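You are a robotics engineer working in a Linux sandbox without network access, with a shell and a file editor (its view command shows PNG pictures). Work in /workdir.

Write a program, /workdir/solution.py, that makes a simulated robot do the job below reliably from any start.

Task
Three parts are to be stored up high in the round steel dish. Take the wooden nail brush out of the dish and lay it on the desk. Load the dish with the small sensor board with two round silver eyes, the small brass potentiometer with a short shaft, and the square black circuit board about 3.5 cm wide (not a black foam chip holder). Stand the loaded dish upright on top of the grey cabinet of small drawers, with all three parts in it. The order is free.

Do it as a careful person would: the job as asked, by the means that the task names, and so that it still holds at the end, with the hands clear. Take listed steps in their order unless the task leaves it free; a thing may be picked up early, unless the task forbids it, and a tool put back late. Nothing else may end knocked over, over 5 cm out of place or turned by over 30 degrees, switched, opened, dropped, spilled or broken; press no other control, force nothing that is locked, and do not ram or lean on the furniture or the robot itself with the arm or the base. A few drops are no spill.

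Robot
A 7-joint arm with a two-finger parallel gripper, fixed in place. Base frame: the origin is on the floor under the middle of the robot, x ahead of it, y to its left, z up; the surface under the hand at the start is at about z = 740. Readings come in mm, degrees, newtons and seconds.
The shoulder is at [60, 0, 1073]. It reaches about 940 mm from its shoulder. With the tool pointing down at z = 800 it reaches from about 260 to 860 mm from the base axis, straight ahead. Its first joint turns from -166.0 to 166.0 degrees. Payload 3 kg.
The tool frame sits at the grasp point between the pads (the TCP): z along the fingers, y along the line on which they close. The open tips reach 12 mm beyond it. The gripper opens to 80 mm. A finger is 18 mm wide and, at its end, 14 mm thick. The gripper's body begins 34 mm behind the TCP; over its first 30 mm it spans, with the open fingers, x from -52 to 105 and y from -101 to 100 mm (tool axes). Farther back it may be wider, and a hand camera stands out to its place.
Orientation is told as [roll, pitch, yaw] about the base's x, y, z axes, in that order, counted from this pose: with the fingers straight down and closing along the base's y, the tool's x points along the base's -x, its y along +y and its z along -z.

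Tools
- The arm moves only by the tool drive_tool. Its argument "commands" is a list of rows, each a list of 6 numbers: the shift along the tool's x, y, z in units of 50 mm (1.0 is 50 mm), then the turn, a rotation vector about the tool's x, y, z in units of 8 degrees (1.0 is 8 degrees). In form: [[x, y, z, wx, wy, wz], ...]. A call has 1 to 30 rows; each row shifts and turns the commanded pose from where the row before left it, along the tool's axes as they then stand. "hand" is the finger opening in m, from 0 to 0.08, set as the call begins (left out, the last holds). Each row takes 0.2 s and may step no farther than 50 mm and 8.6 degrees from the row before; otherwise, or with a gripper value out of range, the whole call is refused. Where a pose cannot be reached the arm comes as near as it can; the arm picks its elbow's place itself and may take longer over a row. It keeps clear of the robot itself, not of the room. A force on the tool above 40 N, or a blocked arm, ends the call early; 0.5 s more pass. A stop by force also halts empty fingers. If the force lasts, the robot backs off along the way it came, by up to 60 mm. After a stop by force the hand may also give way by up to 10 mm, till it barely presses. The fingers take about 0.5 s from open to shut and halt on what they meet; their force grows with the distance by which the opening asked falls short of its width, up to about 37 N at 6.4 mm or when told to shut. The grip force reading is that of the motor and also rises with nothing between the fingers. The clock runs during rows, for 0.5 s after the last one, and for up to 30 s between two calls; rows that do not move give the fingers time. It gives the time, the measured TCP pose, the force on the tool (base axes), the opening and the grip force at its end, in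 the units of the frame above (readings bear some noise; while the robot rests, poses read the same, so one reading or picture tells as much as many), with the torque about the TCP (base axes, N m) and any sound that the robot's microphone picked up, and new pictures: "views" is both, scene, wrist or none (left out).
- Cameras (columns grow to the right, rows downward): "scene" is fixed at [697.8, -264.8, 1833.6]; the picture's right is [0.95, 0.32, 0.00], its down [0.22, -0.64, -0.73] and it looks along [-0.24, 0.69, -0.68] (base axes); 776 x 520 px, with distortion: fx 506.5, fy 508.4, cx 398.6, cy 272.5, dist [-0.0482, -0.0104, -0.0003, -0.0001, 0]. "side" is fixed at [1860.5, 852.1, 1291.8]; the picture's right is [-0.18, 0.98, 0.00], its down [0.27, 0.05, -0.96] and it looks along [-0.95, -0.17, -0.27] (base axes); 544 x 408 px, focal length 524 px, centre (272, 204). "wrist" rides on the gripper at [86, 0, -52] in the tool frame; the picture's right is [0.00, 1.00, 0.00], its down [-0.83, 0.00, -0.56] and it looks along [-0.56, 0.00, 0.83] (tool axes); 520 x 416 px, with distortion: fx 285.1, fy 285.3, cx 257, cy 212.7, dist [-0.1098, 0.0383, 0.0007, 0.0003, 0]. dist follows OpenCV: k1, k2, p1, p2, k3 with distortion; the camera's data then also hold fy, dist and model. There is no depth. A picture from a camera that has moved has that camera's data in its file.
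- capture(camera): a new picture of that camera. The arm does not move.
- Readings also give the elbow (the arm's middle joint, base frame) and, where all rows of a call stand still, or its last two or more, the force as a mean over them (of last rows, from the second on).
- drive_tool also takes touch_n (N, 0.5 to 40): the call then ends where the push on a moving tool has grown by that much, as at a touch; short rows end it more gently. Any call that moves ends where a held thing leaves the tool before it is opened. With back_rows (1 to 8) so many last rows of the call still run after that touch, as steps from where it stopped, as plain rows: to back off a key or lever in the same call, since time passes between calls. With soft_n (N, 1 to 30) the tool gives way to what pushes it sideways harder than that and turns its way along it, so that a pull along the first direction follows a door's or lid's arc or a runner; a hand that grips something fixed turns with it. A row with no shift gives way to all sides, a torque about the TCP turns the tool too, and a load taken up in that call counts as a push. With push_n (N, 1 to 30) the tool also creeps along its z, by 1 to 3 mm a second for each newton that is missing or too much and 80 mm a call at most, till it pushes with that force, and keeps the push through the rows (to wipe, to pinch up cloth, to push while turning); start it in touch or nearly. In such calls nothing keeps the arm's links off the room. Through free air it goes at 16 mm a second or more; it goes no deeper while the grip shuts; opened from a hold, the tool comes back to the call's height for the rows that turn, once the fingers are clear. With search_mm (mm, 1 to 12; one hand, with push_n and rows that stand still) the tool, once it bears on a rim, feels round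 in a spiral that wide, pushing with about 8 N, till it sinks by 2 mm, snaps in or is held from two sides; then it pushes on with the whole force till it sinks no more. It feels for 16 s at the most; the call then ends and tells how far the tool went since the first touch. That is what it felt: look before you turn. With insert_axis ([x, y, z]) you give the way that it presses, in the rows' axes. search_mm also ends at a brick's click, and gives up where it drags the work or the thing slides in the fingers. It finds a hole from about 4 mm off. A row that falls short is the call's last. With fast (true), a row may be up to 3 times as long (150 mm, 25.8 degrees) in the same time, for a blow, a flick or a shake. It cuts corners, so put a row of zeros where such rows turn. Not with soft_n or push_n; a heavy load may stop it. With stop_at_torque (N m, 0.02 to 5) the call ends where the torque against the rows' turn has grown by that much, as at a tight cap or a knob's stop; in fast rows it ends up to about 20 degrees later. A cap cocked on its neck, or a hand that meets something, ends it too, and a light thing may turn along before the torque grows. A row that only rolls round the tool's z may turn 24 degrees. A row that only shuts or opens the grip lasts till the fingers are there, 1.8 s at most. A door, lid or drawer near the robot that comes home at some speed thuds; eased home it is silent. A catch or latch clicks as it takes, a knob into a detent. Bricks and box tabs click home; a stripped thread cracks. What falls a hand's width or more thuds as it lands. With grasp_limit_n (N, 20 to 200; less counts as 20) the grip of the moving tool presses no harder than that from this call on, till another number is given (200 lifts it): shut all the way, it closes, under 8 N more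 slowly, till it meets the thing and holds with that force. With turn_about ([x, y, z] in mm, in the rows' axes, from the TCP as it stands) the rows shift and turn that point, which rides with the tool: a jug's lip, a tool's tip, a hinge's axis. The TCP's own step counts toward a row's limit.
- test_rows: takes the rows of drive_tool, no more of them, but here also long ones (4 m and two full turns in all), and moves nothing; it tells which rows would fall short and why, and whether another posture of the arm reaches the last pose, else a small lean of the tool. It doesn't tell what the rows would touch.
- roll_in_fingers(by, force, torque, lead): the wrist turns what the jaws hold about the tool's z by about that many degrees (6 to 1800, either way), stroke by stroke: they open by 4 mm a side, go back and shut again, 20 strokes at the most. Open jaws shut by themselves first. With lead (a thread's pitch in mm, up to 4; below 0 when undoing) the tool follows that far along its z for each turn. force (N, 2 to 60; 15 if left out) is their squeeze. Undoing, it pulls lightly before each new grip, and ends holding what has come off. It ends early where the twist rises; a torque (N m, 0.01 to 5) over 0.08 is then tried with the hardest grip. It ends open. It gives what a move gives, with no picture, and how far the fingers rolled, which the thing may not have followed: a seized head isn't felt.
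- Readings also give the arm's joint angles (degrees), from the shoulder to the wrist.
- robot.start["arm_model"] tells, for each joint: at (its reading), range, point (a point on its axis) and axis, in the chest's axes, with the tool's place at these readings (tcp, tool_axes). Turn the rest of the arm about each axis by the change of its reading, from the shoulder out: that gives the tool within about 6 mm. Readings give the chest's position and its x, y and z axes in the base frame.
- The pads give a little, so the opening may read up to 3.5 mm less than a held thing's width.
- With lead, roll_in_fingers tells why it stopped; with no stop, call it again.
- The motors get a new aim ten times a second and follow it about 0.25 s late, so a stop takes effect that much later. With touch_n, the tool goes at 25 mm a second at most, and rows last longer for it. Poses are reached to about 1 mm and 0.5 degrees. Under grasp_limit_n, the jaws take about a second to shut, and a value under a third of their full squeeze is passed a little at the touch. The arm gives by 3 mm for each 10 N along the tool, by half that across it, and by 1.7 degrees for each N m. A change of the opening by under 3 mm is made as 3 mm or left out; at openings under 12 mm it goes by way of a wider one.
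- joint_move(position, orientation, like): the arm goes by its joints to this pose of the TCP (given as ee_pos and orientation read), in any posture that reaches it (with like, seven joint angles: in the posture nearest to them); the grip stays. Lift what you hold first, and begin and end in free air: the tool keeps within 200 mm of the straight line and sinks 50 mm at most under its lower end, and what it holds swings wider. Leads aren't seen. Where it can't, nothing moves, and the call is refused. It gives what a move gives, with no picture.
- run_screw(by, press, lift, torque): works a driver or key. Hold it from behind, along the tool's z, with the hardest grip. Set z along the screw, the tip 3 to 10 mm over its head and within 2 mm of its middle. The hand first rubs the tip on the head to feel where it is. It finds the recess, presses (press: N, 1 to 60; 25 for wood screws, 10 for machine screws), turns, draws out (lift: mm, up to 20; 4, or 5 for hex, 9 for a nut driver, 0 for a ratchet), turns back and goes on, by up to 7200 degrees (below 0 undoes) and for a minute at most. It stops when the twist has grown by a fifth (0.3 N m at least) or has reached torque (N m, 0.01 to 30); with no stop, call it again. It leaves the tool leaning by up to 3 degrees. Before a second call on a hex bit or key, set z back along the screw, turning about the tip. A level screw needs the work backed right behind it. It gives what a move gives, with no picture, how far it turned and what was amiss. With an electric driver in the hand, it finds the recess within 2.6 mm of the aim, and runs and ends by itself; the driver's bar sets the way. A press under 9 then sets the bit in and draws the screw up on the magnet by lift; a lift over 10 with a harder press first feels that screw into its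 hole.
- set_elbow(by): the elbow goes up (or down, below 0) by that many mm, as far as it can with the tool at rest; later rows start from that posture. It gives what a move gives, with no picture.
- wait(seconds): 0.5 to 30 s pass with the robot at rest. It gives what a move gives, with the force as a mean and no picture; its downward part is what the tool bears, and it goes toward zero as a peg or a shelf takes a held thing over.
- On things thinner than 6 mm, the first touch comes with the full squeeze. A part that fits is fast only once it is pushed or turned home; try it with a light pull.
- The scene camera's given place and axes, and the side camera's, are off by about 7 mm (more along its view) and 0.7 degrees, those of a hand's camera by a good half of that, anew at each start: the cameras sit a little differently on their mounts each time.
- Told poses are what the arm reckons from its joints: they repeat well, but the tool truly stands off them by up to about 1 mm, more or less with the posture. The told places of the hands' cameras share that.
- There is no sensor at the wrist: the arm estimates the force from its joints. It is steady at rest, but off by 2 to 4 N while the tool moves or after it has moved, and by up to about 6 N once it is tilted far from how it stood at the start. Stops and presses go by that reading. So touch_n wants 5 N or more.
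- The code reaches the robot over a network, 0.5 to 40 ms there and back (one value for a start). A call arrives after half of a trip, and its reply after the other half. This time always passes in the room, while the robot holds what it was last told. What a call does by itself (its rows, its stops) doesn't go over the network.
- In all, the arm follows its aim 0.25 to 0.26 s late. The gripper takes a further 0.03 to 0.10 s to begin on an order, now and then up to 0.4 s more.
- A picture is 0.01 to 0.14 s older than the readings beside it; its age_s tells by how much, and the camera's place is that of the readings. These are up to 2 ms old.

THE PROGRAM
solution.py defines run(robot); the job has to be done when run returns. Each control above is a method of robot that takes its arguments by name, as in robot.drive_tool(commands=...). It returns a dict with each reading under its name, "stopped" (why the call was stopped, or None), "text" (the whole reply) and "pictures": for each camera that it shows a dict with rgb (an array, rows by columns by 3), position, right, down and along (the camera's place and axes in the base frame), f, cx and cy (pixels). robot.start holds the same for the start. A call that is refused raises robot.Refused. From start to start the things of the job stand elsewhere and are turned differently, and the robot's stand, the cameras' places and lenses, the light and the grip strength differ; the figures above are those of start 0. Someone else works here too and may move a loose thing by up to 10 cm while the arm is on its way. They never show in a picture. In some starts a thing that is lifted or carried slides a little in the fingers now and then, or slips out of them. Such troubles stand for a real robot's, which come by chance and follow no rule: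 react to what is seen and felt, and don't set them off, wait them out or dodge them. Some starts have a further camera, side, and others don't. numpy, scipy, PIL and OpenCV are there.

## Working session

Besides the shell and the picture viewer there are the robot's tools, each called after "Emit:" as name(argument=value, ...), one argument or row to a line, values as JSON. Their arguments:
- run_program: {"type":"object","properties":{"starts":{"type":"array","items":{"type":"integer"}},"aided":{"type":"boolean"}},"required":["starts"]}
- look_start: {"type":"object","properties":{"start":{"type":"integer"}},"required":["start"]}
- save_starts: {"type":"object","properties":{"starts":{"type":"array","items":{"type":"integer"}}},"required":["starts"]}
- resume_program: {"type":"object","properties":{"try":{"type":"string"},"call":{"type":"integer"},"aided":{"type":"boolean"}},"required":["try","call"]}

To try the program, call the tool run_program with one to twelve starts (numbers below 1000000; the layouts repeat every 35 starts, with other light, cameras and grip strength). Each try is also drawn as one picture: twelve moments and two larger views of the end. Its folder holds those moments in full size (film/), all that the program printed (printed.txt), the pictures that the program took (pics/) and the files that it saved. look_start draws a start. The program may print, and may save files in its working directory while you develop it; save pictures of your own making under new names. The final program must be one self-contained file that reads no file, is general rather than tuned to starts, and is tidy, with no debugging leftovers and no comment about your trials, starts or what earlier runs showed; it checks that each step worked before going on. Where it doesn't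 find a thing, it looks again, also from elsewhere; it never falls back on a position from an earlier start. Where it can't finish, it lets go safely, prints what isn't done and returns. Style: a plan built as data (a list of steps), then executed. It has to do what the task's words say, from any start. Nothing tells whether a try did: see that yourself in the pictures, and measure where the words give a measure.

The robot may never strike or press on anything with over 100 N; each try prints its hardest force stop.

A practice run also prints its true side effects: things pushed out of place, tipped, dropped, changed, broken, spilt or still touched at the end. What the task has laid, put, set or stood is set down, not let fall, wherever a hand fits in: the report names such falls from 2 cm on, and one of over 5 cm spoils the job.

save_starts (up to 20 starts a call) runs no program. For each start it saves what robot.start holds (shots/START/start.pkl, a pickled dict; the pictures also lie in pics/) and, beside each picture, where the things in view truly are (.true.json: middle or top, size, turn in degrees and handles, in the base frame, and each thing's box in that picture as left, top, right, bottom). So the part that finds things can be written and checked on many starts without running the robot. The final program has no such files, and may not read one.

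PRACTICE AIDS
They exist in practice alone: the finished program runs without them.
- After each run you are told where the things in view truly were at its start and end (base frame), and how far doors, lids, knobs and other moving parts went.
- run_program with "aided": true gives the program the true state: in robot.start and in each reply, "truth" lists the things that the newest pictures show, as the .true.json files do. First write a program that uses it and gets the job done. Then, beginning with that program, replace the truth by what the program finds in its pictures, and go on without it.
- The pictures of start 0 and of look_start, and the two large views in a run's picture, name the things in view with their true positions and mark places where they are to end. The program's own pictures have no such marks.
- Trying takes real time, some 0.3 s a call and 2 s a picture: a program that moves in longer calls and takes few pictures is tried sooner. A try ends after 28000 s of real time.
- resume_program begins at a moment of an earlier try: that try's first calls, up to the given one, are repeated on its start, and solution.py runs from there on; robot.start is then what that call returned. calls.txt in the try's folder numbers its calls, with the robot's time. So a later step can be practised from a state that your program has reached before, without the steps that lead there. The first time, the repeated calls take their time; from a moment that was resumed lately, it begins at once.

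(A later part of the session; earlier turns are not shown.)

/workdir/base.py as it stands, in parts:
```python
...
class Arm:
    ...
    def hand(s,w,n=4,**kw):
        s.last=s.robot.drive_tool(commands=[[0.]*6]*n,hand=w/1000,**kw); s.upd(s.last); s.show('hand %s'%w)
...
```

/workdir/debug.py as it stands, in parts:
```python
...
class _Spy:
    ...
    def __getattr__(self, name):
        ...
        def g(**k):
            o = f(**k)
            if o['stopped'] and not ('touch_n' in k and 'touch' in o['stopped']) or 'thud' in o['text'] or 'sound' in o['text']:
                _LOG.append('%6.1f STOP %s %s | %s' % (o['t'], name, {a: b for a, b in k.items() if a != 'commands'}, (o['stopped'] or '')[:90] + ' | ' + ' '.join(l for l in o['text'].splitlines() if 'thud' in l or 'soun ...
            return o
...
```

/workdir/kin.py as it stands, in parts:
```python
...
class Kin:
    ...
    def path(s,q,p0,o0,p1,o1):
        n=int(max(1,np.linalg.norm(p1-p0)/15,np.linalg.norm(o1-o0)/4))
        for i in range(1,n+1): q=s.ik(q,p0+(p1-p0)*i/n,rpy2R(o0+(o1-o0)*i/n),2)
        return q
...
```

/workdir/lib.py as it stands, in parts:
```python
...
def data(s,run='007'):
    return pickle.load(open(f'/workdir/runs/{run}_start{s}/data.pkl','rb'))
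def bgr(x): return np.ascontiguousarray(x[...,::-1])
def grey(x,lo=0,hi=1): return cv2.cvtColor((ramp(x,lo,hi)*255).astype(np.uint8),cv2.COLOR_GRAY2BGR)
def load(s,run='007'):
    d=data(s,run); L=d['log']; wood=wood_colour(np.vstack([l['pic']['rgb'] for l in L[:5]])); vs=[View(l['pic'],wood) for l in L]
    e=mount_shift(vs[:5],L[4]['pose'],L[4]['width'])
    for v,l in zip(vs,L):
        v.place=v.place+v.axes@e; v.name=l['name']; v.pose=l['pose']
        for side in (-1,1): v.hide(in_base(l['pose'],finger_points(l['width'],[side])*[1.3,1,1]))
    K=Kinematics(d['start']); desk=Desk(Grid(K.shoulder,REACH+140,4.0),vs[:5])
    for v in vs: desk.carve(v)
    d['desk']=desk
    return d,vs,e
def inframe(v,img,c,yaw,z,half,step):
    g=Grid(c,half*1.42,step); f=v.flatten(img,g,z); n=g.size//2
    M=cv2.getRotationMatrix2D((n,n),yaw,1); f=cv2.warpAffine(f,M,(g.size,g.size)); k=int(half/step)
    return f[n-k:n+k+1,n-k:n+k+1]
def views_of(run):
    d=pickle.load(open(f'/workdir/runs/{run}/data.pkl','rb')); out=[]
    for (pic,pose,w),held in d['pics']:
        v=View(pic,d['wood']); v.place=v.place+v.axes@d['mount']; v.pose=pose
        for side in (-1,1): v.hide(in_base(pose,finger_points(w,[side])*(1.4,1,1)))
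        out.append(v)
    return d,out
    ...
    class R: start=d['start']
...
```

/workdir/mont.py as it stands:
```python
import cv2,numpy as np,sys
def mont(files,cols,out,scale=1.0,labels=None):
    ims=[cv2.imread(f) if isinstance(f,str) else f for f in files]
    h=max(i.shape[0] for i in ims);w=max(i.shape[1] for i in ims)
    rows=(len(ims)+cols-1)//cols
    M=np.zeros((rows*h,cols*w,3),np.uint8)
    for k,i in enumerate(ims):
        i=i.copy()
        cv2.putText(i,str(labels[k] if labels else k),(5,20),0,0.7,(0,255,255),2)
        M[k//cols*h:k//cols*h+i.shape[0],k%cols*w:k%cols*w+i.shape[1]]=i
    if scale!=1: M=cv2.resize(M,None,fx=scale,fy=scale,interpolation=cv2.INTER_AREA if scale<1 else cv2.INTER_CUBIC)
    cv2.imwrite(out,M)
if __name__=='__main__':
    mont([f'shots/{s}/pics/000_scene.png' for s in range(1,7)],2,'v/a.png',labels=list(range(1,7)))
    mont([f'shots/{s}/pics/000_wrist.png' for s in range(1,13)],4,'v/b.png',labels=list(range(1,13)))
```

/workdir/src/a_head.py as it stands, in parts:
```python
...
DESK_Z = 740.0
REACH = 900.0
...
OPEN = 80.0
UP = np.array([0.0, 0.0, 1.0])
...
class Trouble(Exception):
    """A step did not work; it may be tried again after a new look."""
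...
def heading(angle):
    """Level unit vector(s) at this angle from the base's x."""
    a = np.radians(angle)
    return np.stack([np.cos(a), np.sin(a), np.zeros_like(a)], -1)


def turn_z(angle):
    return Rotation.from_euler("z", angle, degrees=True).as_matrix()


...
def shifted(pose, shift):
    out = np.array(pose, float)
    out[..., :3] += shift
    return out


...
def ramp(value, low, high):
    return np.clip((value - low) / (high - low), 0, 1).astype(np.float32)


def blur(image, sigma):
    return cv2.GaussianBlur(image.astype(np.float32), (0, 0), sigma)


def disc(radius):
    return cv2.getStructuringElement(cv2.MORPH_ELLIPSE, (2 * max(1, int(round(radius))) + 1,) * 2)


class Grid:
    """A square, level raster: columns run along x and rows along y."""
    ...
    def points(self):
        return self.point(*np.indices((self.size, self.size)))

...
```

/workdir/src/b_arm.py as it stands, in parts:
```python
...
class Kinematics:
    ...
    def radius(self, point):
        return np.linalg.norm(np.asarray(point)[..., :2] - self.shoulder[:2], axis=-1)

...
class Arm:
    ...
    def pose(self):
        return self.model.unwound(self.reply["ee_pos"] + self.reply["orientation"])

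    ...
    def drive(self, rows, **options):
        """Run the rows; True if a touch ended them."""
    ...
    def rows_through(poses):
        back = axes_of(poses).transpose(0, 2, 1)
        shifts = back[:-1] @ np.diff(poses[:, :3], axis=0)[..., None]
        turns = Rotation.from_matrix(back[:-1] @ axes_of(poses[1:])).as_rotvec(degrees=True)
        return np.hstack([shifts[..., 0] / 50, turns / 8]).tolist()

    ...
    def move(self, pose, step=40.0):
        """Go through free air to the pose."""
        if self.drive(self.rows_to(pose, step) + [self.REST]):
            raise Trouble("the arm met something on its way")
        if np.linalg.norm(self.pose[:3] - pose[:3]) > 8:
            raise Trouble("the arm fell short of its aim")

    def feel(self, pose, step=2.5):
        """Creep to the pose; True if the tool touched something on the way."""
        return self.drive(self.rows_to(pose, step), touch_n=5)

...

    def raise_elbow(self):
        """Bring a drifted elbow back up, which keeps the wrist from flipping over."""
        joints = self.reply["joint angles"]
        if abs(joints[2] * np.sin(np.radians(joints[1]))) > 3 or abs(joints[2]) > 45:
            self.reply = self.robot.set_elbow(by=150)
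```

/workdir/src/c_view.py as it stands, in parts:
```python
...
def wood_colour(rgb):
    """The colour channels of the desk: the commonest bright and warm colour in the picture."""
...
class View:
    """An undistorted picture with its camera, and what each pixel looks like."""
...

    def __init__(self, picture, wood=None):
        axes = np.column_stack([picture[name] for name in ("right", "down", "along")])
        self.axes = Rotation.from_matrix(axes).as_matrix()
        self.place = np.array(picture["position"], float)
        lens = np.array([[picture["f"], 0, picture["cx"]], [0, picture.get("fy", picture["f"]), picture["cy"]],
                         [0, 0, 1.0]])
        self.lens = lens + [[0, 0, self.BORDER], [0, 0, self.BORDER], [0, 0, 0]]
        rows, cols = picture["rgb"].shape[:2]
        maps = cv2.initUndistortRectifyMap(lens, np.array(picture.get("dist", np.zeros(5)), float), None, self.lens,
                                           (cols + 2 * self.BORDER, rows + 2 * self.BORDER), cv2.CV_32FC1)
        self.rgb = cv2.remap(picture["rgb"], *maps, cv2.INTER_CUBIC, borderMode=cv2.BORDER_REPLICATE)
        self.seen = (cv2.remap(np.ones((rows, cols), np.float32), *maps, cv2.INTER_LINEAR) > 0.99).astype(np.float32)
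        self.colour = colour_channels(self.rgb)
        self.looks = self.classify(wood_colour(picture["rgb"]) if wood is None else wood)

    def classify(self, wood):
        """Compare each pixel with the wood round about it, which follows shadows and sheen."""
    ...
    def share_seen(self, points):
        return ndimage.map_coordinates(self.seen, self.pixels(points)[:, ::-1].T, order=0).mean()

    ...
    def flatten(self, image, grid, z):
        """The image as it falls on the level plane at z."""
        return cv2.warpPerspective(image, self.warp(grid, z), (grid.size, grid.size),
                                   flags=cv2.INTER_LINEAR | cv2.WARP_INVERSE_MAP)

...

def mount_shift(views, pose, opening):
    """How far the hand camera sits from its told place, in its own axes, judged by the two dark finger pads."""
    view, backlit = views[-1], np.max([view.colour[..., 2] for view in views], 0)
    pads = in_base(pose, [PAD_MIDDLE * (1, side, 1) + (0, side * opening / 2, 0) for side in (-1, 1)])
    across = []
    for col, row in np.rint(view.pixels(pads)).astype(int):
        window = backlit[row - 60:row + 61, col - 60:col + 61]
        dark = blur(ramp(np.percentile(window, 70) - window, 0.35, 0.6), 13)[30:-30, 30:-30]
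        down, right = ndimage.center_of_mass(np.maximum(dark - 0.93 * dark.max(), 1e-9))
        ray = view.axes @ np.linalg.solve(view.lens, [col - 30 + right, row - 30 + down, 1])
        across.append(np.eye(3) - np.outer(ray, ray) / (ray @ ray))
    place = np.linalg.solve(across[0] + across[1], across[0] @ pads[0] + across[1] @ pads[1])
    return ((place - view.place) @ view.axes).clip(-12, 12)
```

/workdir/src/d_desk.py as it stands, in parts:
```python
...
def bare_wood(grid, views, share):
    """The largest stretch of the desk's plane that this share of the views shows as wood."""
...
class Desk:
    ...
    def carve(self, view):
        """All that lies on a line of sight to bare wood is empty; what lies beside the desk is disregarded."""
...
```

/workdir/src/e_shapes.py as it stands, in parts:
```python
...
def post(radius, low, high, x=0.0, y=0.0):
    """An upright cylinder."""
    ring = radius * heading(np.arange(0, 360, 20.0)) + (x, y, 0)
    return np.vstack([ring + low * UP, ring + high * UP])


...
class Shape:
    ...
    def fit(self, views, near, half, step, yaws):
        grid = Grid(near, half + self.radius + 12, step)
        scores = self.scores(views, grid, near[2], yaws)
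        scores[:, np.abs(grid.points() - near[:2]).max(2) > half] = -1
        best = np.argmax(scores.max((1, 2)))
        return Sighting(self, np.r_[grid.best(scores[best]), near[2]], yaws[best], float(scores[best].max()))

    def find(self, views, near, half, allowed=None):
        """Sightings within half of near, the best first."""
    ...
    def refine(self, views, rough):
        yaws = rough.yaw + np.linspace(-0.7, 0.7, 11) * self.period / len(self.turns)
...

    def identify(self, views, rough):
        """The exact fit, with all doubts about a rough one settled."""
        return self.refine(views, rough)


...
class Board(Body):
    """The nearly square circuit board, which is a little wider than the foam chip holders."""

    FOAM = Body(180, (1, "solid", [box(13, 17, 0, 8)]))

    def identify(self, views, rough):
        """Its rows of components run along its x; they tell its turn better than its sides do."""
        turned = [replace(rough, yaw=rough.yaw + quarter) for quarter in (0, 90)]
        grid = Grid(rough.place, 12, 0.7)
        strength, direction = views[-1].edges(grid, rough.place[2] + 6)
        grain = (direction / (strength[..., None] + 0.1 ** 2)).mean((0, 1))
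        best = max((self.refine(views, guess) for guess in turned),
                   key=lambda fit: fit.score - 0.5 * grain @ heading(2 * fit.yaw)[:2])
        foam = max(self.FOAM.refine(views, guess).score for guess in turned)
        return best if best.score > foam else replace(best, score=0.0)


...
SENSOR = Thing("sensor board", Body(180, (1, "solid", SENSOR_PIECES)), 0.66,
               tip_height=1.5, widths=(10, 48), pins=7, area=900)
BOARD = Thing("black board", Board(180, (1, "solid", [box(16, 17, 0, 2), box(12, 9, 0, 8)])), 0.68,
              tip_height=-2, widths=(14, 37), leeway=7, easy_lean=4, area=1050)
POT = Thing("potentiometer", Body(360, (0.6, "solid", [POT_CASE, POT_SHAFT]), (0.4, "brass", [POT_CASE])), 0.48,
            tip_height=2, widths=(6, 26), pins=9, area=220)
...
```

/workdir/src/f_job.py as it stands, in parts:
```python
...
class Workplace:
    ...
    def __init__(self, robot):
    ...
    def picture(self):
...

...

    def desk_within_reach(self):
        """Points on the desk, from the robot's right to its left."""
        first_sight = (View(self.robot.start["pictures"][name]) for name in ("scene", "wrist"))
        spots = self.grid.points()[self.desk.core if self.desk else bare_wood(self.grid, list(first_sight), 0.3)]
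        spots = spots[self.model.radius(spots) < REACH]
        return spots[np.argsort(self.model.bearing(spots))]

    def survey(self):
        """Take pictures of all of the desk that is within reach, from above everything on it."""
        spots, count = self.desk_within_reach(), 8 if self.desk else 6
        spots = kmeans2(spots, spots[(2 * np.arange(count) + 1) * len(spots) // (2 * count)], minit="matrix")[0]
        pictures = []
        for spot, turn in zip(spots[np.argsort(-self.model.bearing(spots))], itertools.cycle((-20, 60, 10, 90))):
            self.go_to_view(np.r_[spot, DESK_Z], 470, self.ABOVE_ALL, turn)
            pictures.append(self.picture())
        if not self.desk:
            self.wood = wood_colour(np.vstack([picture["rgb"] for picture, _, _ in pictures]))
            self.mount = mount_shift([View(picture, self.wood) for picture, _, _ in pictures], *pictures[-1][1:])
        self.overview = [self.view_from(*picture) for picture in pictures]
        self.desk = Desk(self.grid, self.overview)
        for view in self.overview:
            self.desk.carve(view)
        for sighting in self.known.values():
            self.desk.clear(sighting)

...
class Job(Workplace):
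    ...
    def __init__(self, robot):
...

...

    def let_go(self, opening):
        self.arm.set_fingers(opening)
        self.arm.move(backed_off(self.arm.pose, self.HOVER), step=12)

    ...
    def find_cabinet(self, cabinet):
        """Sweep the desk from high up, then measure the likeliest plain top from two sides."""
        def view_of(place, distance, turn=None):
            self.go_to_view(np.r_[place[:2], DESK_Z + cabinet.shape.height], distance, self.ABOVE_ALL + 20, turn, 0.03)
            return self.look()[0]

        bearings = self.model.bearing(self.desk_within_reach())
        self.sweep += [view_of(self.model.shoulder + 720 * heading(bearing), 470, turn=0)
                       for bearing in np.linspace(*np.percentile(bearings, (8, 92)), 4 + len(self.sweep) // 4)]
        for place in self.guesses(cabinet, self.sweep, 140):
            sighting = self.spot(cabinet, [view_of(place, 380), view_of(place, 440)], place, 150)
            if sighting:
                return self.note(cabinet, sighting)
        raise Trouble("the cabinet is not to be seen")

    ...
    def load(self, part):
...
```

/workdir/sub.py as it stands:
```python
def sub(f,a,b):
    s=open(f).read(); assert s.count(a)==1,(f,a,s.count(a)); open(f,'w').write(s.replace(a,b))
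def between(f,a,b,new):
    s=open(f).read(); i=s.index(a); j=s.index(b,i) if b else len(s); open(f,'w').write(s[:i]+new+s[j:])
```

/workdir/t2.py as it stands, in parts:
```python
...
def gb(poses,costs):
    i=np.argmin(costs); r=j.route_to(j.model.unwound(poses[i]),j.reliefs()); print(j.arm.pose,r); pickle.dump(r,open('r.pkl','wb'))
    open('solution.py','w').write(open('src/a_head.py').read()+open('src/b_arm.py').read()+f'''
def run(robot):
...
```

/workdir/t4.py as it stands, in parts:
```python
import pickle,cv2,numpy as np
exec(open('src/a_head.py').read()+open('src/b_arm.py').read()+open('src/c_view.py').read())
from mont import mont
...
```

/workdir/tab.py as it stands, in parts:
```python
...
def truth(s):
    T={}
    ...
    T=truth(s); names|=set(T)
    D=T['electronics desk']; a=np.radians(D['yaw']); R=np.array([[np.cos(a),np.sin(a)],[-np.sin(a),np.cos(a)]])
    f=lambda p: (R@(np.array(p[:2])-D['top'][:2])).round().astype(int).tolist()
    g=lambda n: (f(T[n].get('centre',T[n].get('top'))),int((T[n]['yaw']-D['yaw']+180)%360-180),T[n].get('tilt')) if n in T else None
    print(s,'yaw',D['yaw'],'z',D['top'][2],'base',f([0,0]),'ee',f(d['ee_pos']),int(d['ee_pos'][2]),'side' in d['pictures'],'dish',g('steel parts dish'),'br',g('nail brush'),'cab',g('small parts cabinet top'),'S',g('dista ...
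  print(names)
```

```bash
cd /workdir && python - <<'E'
from sub import *
f='src/f_job.py'
between(f,'    def desk_within_reach','    def survey','''    def desk_within_reach(self):
        """Points on the desk, from the robot's right to its left."""
        spots = self.grid.points()[self.desk.core if self.desk else bare_wood(self.grid, first_sight(self.robot), 0.3)]
        spots = spots[(self.model.radius(spots) < REACH) & (np.abs(self.model.bearing(spots)) < 125)]
        return spots[np.argsort(self.model.bearing(spots))]

''')
sub(f,'''        self.sweep += [view_of(self.model.shoulder + 720 * heading(bearing), 470, turn=0)
                       for bearing in np.linspace(*np.percentile(bearings, (8, 92)), 4 + len(self.sweep) // 4)]
''','''        for bearing in np.linspace(*np.percentile(bearings, (8, 92)).clip(-88, 88), 4 + len(self.sweep) // 4):
            with suppress(Trouble):
                self.sweep.append(view_of(self.model.shoulder + 720 * heading(bearing), 470, turn=0))
''')
sub('src/c_view.py','def mount_shift','''def first_sight(robot):
    """The views of the start, each with the wood colour that it shows round about the place under the hand."""
    under, views = Grid(robot.start["ee_pos"], 260, 4.0), []
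    for name in ("scene", "wrist"):
        view = View(robot.start["pictures"][name], np.zeros(3))
        view.looks = view.classify(wood_colour(view.flatten(view.rgb * view.seen[..., None], under, DESK_Z)))
        views.append(view)
    return views


def mount_shift''')
sub('src/c_view.py','def __init__(self, picture, wood=None):','def __init__(self, picture, wood):')
sub('src/c_view.py','self.classify(wood_colour(picture["rgb"]) if wood is None else wood)','self.classify(wood)')
E
cat > t7.py <<'E'
from lib import *
from tab import truth
import os
S=[]
def add(tag,s,vs):
    T=truth(s%35); D=T['electronics desk']; R=turn_z(D['yaw']); c=np.array(D['top'])
    b=np.r_[T['stepper driver board']['middle'][:2],740]
    for kind,p in (('board',b),('foam',c+R@[215,175,0]),('foam',c+R@[255,175,0])):
        for i,v in enumerate(vs):
            dist=np.linalg.norm(v.place-p)
            if dist<380 and v.share_seen(p+post(30,0,8))>0.99 and (v.place[2]-740)/dist>0.75:
                r=BOARD.shape.fit([v],p,10,2.0,BOARD.shape.turns)
                if r.score<0.5: continue
                turned=[replace(r,yaw=r.yaw+q) for q in (0,90)]
                best=max((BOARD.shape.refine([v],g) for g in turned),key=lambda f:f.score); foam=max(Board.FOAM.refine([v],g).score for g in turned)
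                S.append(dict(tag=tag,i=i,kind=kind,dist=dist,score=best.score,foam=foam,img=inframe(v,v.rgb,best.place,best.yaw,746,24,0.5),light=inframe(v,v.colour[...,2].copy(),best.place,best.yaw,746,24,0.5)))
for s in range(35):
    if os.path.exists(f'runs/007_start{s}/data.pkl'): add(f'007_{s}',s,load(s)[1])
for r in sorted(glob.glob('runs/01[3-7]_start*')):
    r=r[5:]; s=int(r.split('start')[1])
    if s==49: continue
    add(r,s,views_of(r)[1])
pickle.dump(S,open('foam.pkl','wb')); print(Counter(x['kind'] for x in S))
E
python t7.py
```

```text
Traceback (most recent call last):
  File "/workdir/t7.py", line 18, in <module>
    if os.path.exists(f'runs/007_start{s}/data.pkl'): add(f'007_{s}',s,load(s)[1])
                                                      ~~~^^^^^^^^^^^^^^^^^^^^^^^^^
  File "/workdir/t7.py", line 7, in add
    b=np.r_[T['stepper driver board']['middle'][:2],740]
            ~~~~~~~~~~~~~~~~~~~~~~~~~^^^^^^^^^^
KeyError: 'middle'
```

```bash
cd /workdir && python -c "
from tab import truth
print(truth(0)['stepper driver board'])"; sed -i "s/\['middle'\]/[KEY]/; s/^S=\[\]/S=[]; KEY=[k for k in truth(0)['stepper driver board'] if k in ('centre','center','position','pos','at','place')][0]/" t7.py; python t7.py
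```

```text
{'name': 'stepper driver board', 'centre': [607.0, 328.0, 744.0], 'size': [32.0, 34.0, 9.0], 'yaw': 161.0, 'tilt': 0, 'foot_top_z': [740.0, 749.0], 'box': [432, 435, 451, 454]}
Counter({'foam': 203, 'board': 87})
```

```bash
cd /workdir && cat > t8.py <<'E'
from lib import *
S=pickle.load(open('foam.pkl','rb'))
g=Grid((0,0),24,0.5); P=g.points()
for x in S:
    L=blur(x['light'],0.8)
    th=cv2.morphologyEx(L,cv2.MORPH_TOPHAT,disc(5))
    m=np.linalg.norm(P,axis=2)<16
    w=ramp(th,0.15,0.5)*m
    x['amt']=w.sum()*0.25
    C=np.cov(P[m].T,aweights=w[m]+1e-6); x['minor']=np.sqrt(np.linalg.eigvalsh(C)[0]); x['w']=w
for k in ('board','foam'):
    X=[x for x in S if x['kind']==k]
    for f in ('score','amt','minor'): print(k,f,np.percentile([x[f] for x in X],(0,2,10,50,90,98,100)).round(2))
    print(k,'diff',np.percentile([x['score']-x['foam'] for x in X],(0,2,10,50,90,98,100)).round(2))
B=sorted([x for x in S if x['kind']=='board'],key=lambda x:x['minor'])[:10]; F=sorted([x for x in S if x['kind']=='foam'],key=lambda x:-x['minor'])[:10]
B2=sorted([x for x in S if x['kind']=='board'],key=lambda x:x['amt'])[:10]; F2=sorted([x for x in S if x['kind']=='foam'],key=lambda x:x['foam']-x['score'])[:10]
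mont([np.vstack([bgr(x['img']),grey(x['w'])]) for x in B+F+B2+F2],20,'v/a.png',0.7)
for L in (B,F,B2,F2): print([(int(x['dist']),round(x['minor'],1),int(x['amt']),round(x['score']-x['foam'],2)) for x in L])
E
python t8.py | sed 's/np.float[0-9]*//g'
```

```text
board score [0.71 0.73 0.79 0.88 0.9  0.92 0.93]
board amt [ 22.89  28.94  47.1  109.28 224.42 252.48 270.64]
board minor [2.84 3.82 4.72 6.21 7.25 7.59 7.65]
board diff [-0.01  0.02  0.04  0.15  0.21  0.23  0.25]
foam score [0.75 0.78 0.79 0.81 0.87 0.89 0.9 ]
foam amt [  7.23  23.72  35.98  79.62  98.87 104.26 107.35]
foam minor [0.52 2.94 3.46 3.63 3.89 3.93 3.96]
foam diff [-0.14 -0.11 -0.1  -0.06  0.06  0.11  0.12]
[(221, (2.8), 22, 0.2), (279, (3.0), 90, -0.01), (161, (4.2), 169, 0.19), (218, (4.2), 61, 0.2), (224, (4.3), 42, 0.2), (239, (4.3), 93, 0.11), (224, (4.5), 46, 0.2), (348, (4.6), 26, 0.18), (221, (4.7), 30, 0.09), (353, (4.7), 69, 0.15)]
[(271, (4.0), 53, -0.05), (227, (4.0), 48, -0.07), (226, (3.9), 49, -0.08), (282, (3.9), 40, -0.07), (274, (3.9), 22, 0.05), (347, (3.9), 50, -0.06), (221, (3.9), 80, -0.1), (271, (3.9), 65, -0.05), (281, (3.9), 31, -0.08), (340, (3.9), 69, -0.07)]
[(221, (2.8), 22, 0.2), (348, (4.6), 26, 0.18), (221, (4.7), 30, 0.09), (219, (5.3), 34, 0.2), (227, (5.2), 37, 0.2), (224, (4.3), 42, 0.2), (219, (5.3), 43, 0.2), (228, (7.7), 45, 0.21), (224, (4.5), 46, 0.2), (224, (5.6), 47, 0.19)]
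[(272, (3.6), 87, 0.12), (273, (3.6), 92, 0.12), (272, (3.5), 82, 0.12), (273, (3.5), 89, 0.11), (272, (3.5), 86, 0.11), (273, (3.5), 85, 0.11), (220, (3.5), 84, 0.11), (220, (3.5), 83, 0.1), (220, (3.5), 80, 0.1), (220, (3.5), 81, 0.1)]
```

View /workdir/v/a.png

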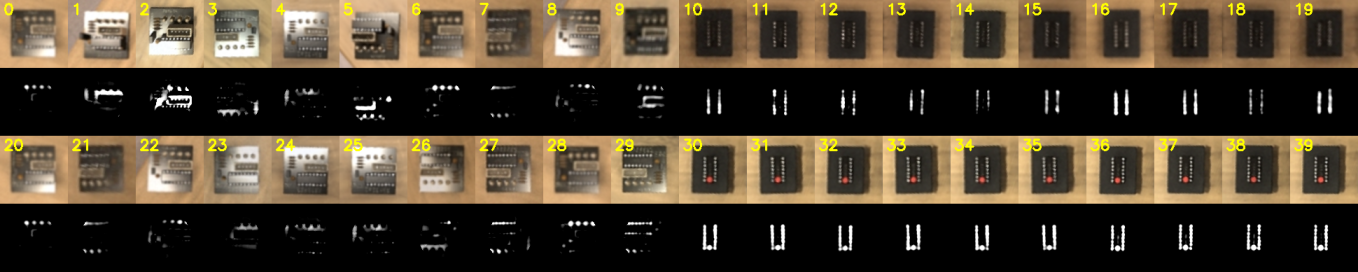

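```bash
cd /workdir && cat > t8.py <<'E'
from lib import *
S=pickle.load(open('foam.pkl','rb'))
g=Grid((0,0),24,0.5); P=g.points()
for lo,hi,R,k in ((0.15,0.5,16,5),(0.08,0.2,15,5),(0.08,0.2,14,4),(0.06,0.12,14,4),(0.1,0.2,16,4),(0.1,0.16,15,6)):
  for x in S:
    L=blur(x['light'],0.8)
    th=cv2.morphologyEx(L,cv2.MORPH_TOPHAT,disc(k))
    m=np.linalg.norm(P,axis=2)<R
    w=ramp(th,lo,hi)*m
    C=np.cov(P[m].T,aweights=w[m]+1e-4); x['minor']=np.sqrt(np.linalg.eigvalsh(C)[0])
  print(lo,hi,R,k,np.percentile([x['minor'] for x in S if x['kind']=='board'],(0,1.2,3,10,50)).round(2),np.percentile([x['minor'] for x in S if x['kind']=='foam'],(50,90,99,100)).round(2))
E
python t8.py
```

```text
0.15 0.5 16 5 [2.93 3.   4.2  4.73 6.22] [3.64 3.9  3.96 3.97]
0.08 0.2 15 5 [4.49 4.76 5.23 5.63 6.44] [3.77 4.03 4.16 4.18]
0.08 0.2 14 4 [4.18 4.22 4.54 5.03 5.99] [3.74 3.99 4.1  4.15]
0.06 0.12 14 4 [4.6  4.71 5.23 5.47 6.19] [3.78 4.03 4.18 4.26]
0.1 0.2 16 4 [3.78 4.17 4.34 5.14 6.57] [3.73 3.98 4.09 4.12]
0.1 0.16 15 6 [4.72 4.89 5.14 5.64 6.51] [3.78 4.05 4.19 4.58]
```

```bash
cd /workdir && python - <<'E'
from sub import *
f='src/e_shapes.py'
sub(f,'''    """The nearly square circuit board, which is a little wider than the foam chip holders."""
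''','''    """The nearly square circuit board: wider than a foam chip holder, and not bare round a single chip."""
''')
sub(f,'''        return best if best.score > foam else replace(best, score=0.0)
''','''        is_board = best.score > foam - 0.02 and self.speck_spread(views[-1], best.place) > 4.6
        return best if is_board else replace(best, score=0.0)

    @staticmethod
    def speck_spread(view, place):
        """How far the bright specks on it spread, in the direction where that is least."""
        grid = Grid(place, 24, 0.5)
        light = blur(view.flatten(view.colour[..., 2].copy(), grid, place[2] + 6), 0.8)
        specks = ramp(cv2.morphologyEx(light, cv2.MORPH_TOPHAT, disc(5)), 0.08, 0.2)
        on_it = np.linalg.norm(grid.points() - place[:2], axis=2) < 15
        return np.sqrt(np.linalg.eigvalsh(np.cov(grid.points()[on_it].T, aweights=specks[on_it] + 1e-4))[0])
''')
between('src/b_arm.py','    def feel','    def raise_elbow','''    def feel(self, pose):
        """Creep to the pose, slowest at the end; True if the tool touched something on the way."""
        way = self.model.between(self.pose, pose, 400)
        left = np.linalg.norm(way[:, :3] - pose[:3], axis=1)
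        rows_left = np.ceil(np.minimum(left, 20) / 1.1 + np.maximum(left - 20, 0) / 3.5 - 1e-6)
        return self.drive(self.rows_through(way[np.diff(rows_left, prepend=np.inf) < 0]), touch_n=6.5)

    def set_fingers(self, opening):
        self.holding = False
        if all(self.drive([self.REST] * 3, hand=float(np.clip(opening, 0, OPEN)) / 1000) for _ in range(3)):
            raise Trouble("the fingers are blocked")

''')
sub('src/f_job.py','''    def let_go(self, opening):
''','''    def let_go(self, opening):
        self.arm.move(shifted(self.arm.pose, 0.8 * UP))
''')
sub('debug.py',"'touch' in o['stopped']","'as was asked' in o['stopped']")
sub('lib.py',"wood=wood_colour(np.vstack","wood=wood_colour(np.vstack")
E
./mk.sh debug.py
cat > t9.py <<'E'
# false positives of the part finders over all logged close views
from lib import *
from tab import truth
import os,sys
NAMES={SENSOR:'distance sensor',BOARD:'stepper driver board',POT:'brass potentiometer'}
def go(tag,s,vs,desk):
    T=truth(s%35); D=T['electronics desk']; R=turn_z(D['yaw']); c=np.array(D['top'])
    for i,v in enumerate(vs):
        ray=v.axes[:,2]; dist=(740-v.place[2])/ray[2]; p=v.place+dist*ray
        if not 170<dist<400 or ray[2]>-0.8: continue
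        desk.carve(v)
        for th,n in NAMES.items():
            for r in th.shape.find([v],p,130)[:2]:
                f=th.shape.identify([v],r)
                if f.score>th.least_score-0.06 and np.linalg.norm(f.place[:2]-T[n]['centre'][:2])>15:
                    print(tag,i,th.name,round(f.score,2),int(dist),((f.place-c)@R)[:2].round(),flush=True)
for s in range(int(sys.argv[1]),35,2):
    if os.path.exists(f'runs/007_start{s}/data.pkl'): d,vs,_=load(s); go(f'007_{s}',s,vs,d['desk'])
E
(timeout 550 python t9.py 0 > fp0.txt & timeout 550 python t9.py 1 > fp1.txt; wait); cat fp0.txt fp1.txt | sort -k3,3 | head -70
```

```text
1180 solution.py
007_7 12 sensor board 0.62 231 [-259.   58.]
007_8 15 sensor board 0.6 189 [-38.  37.]
```

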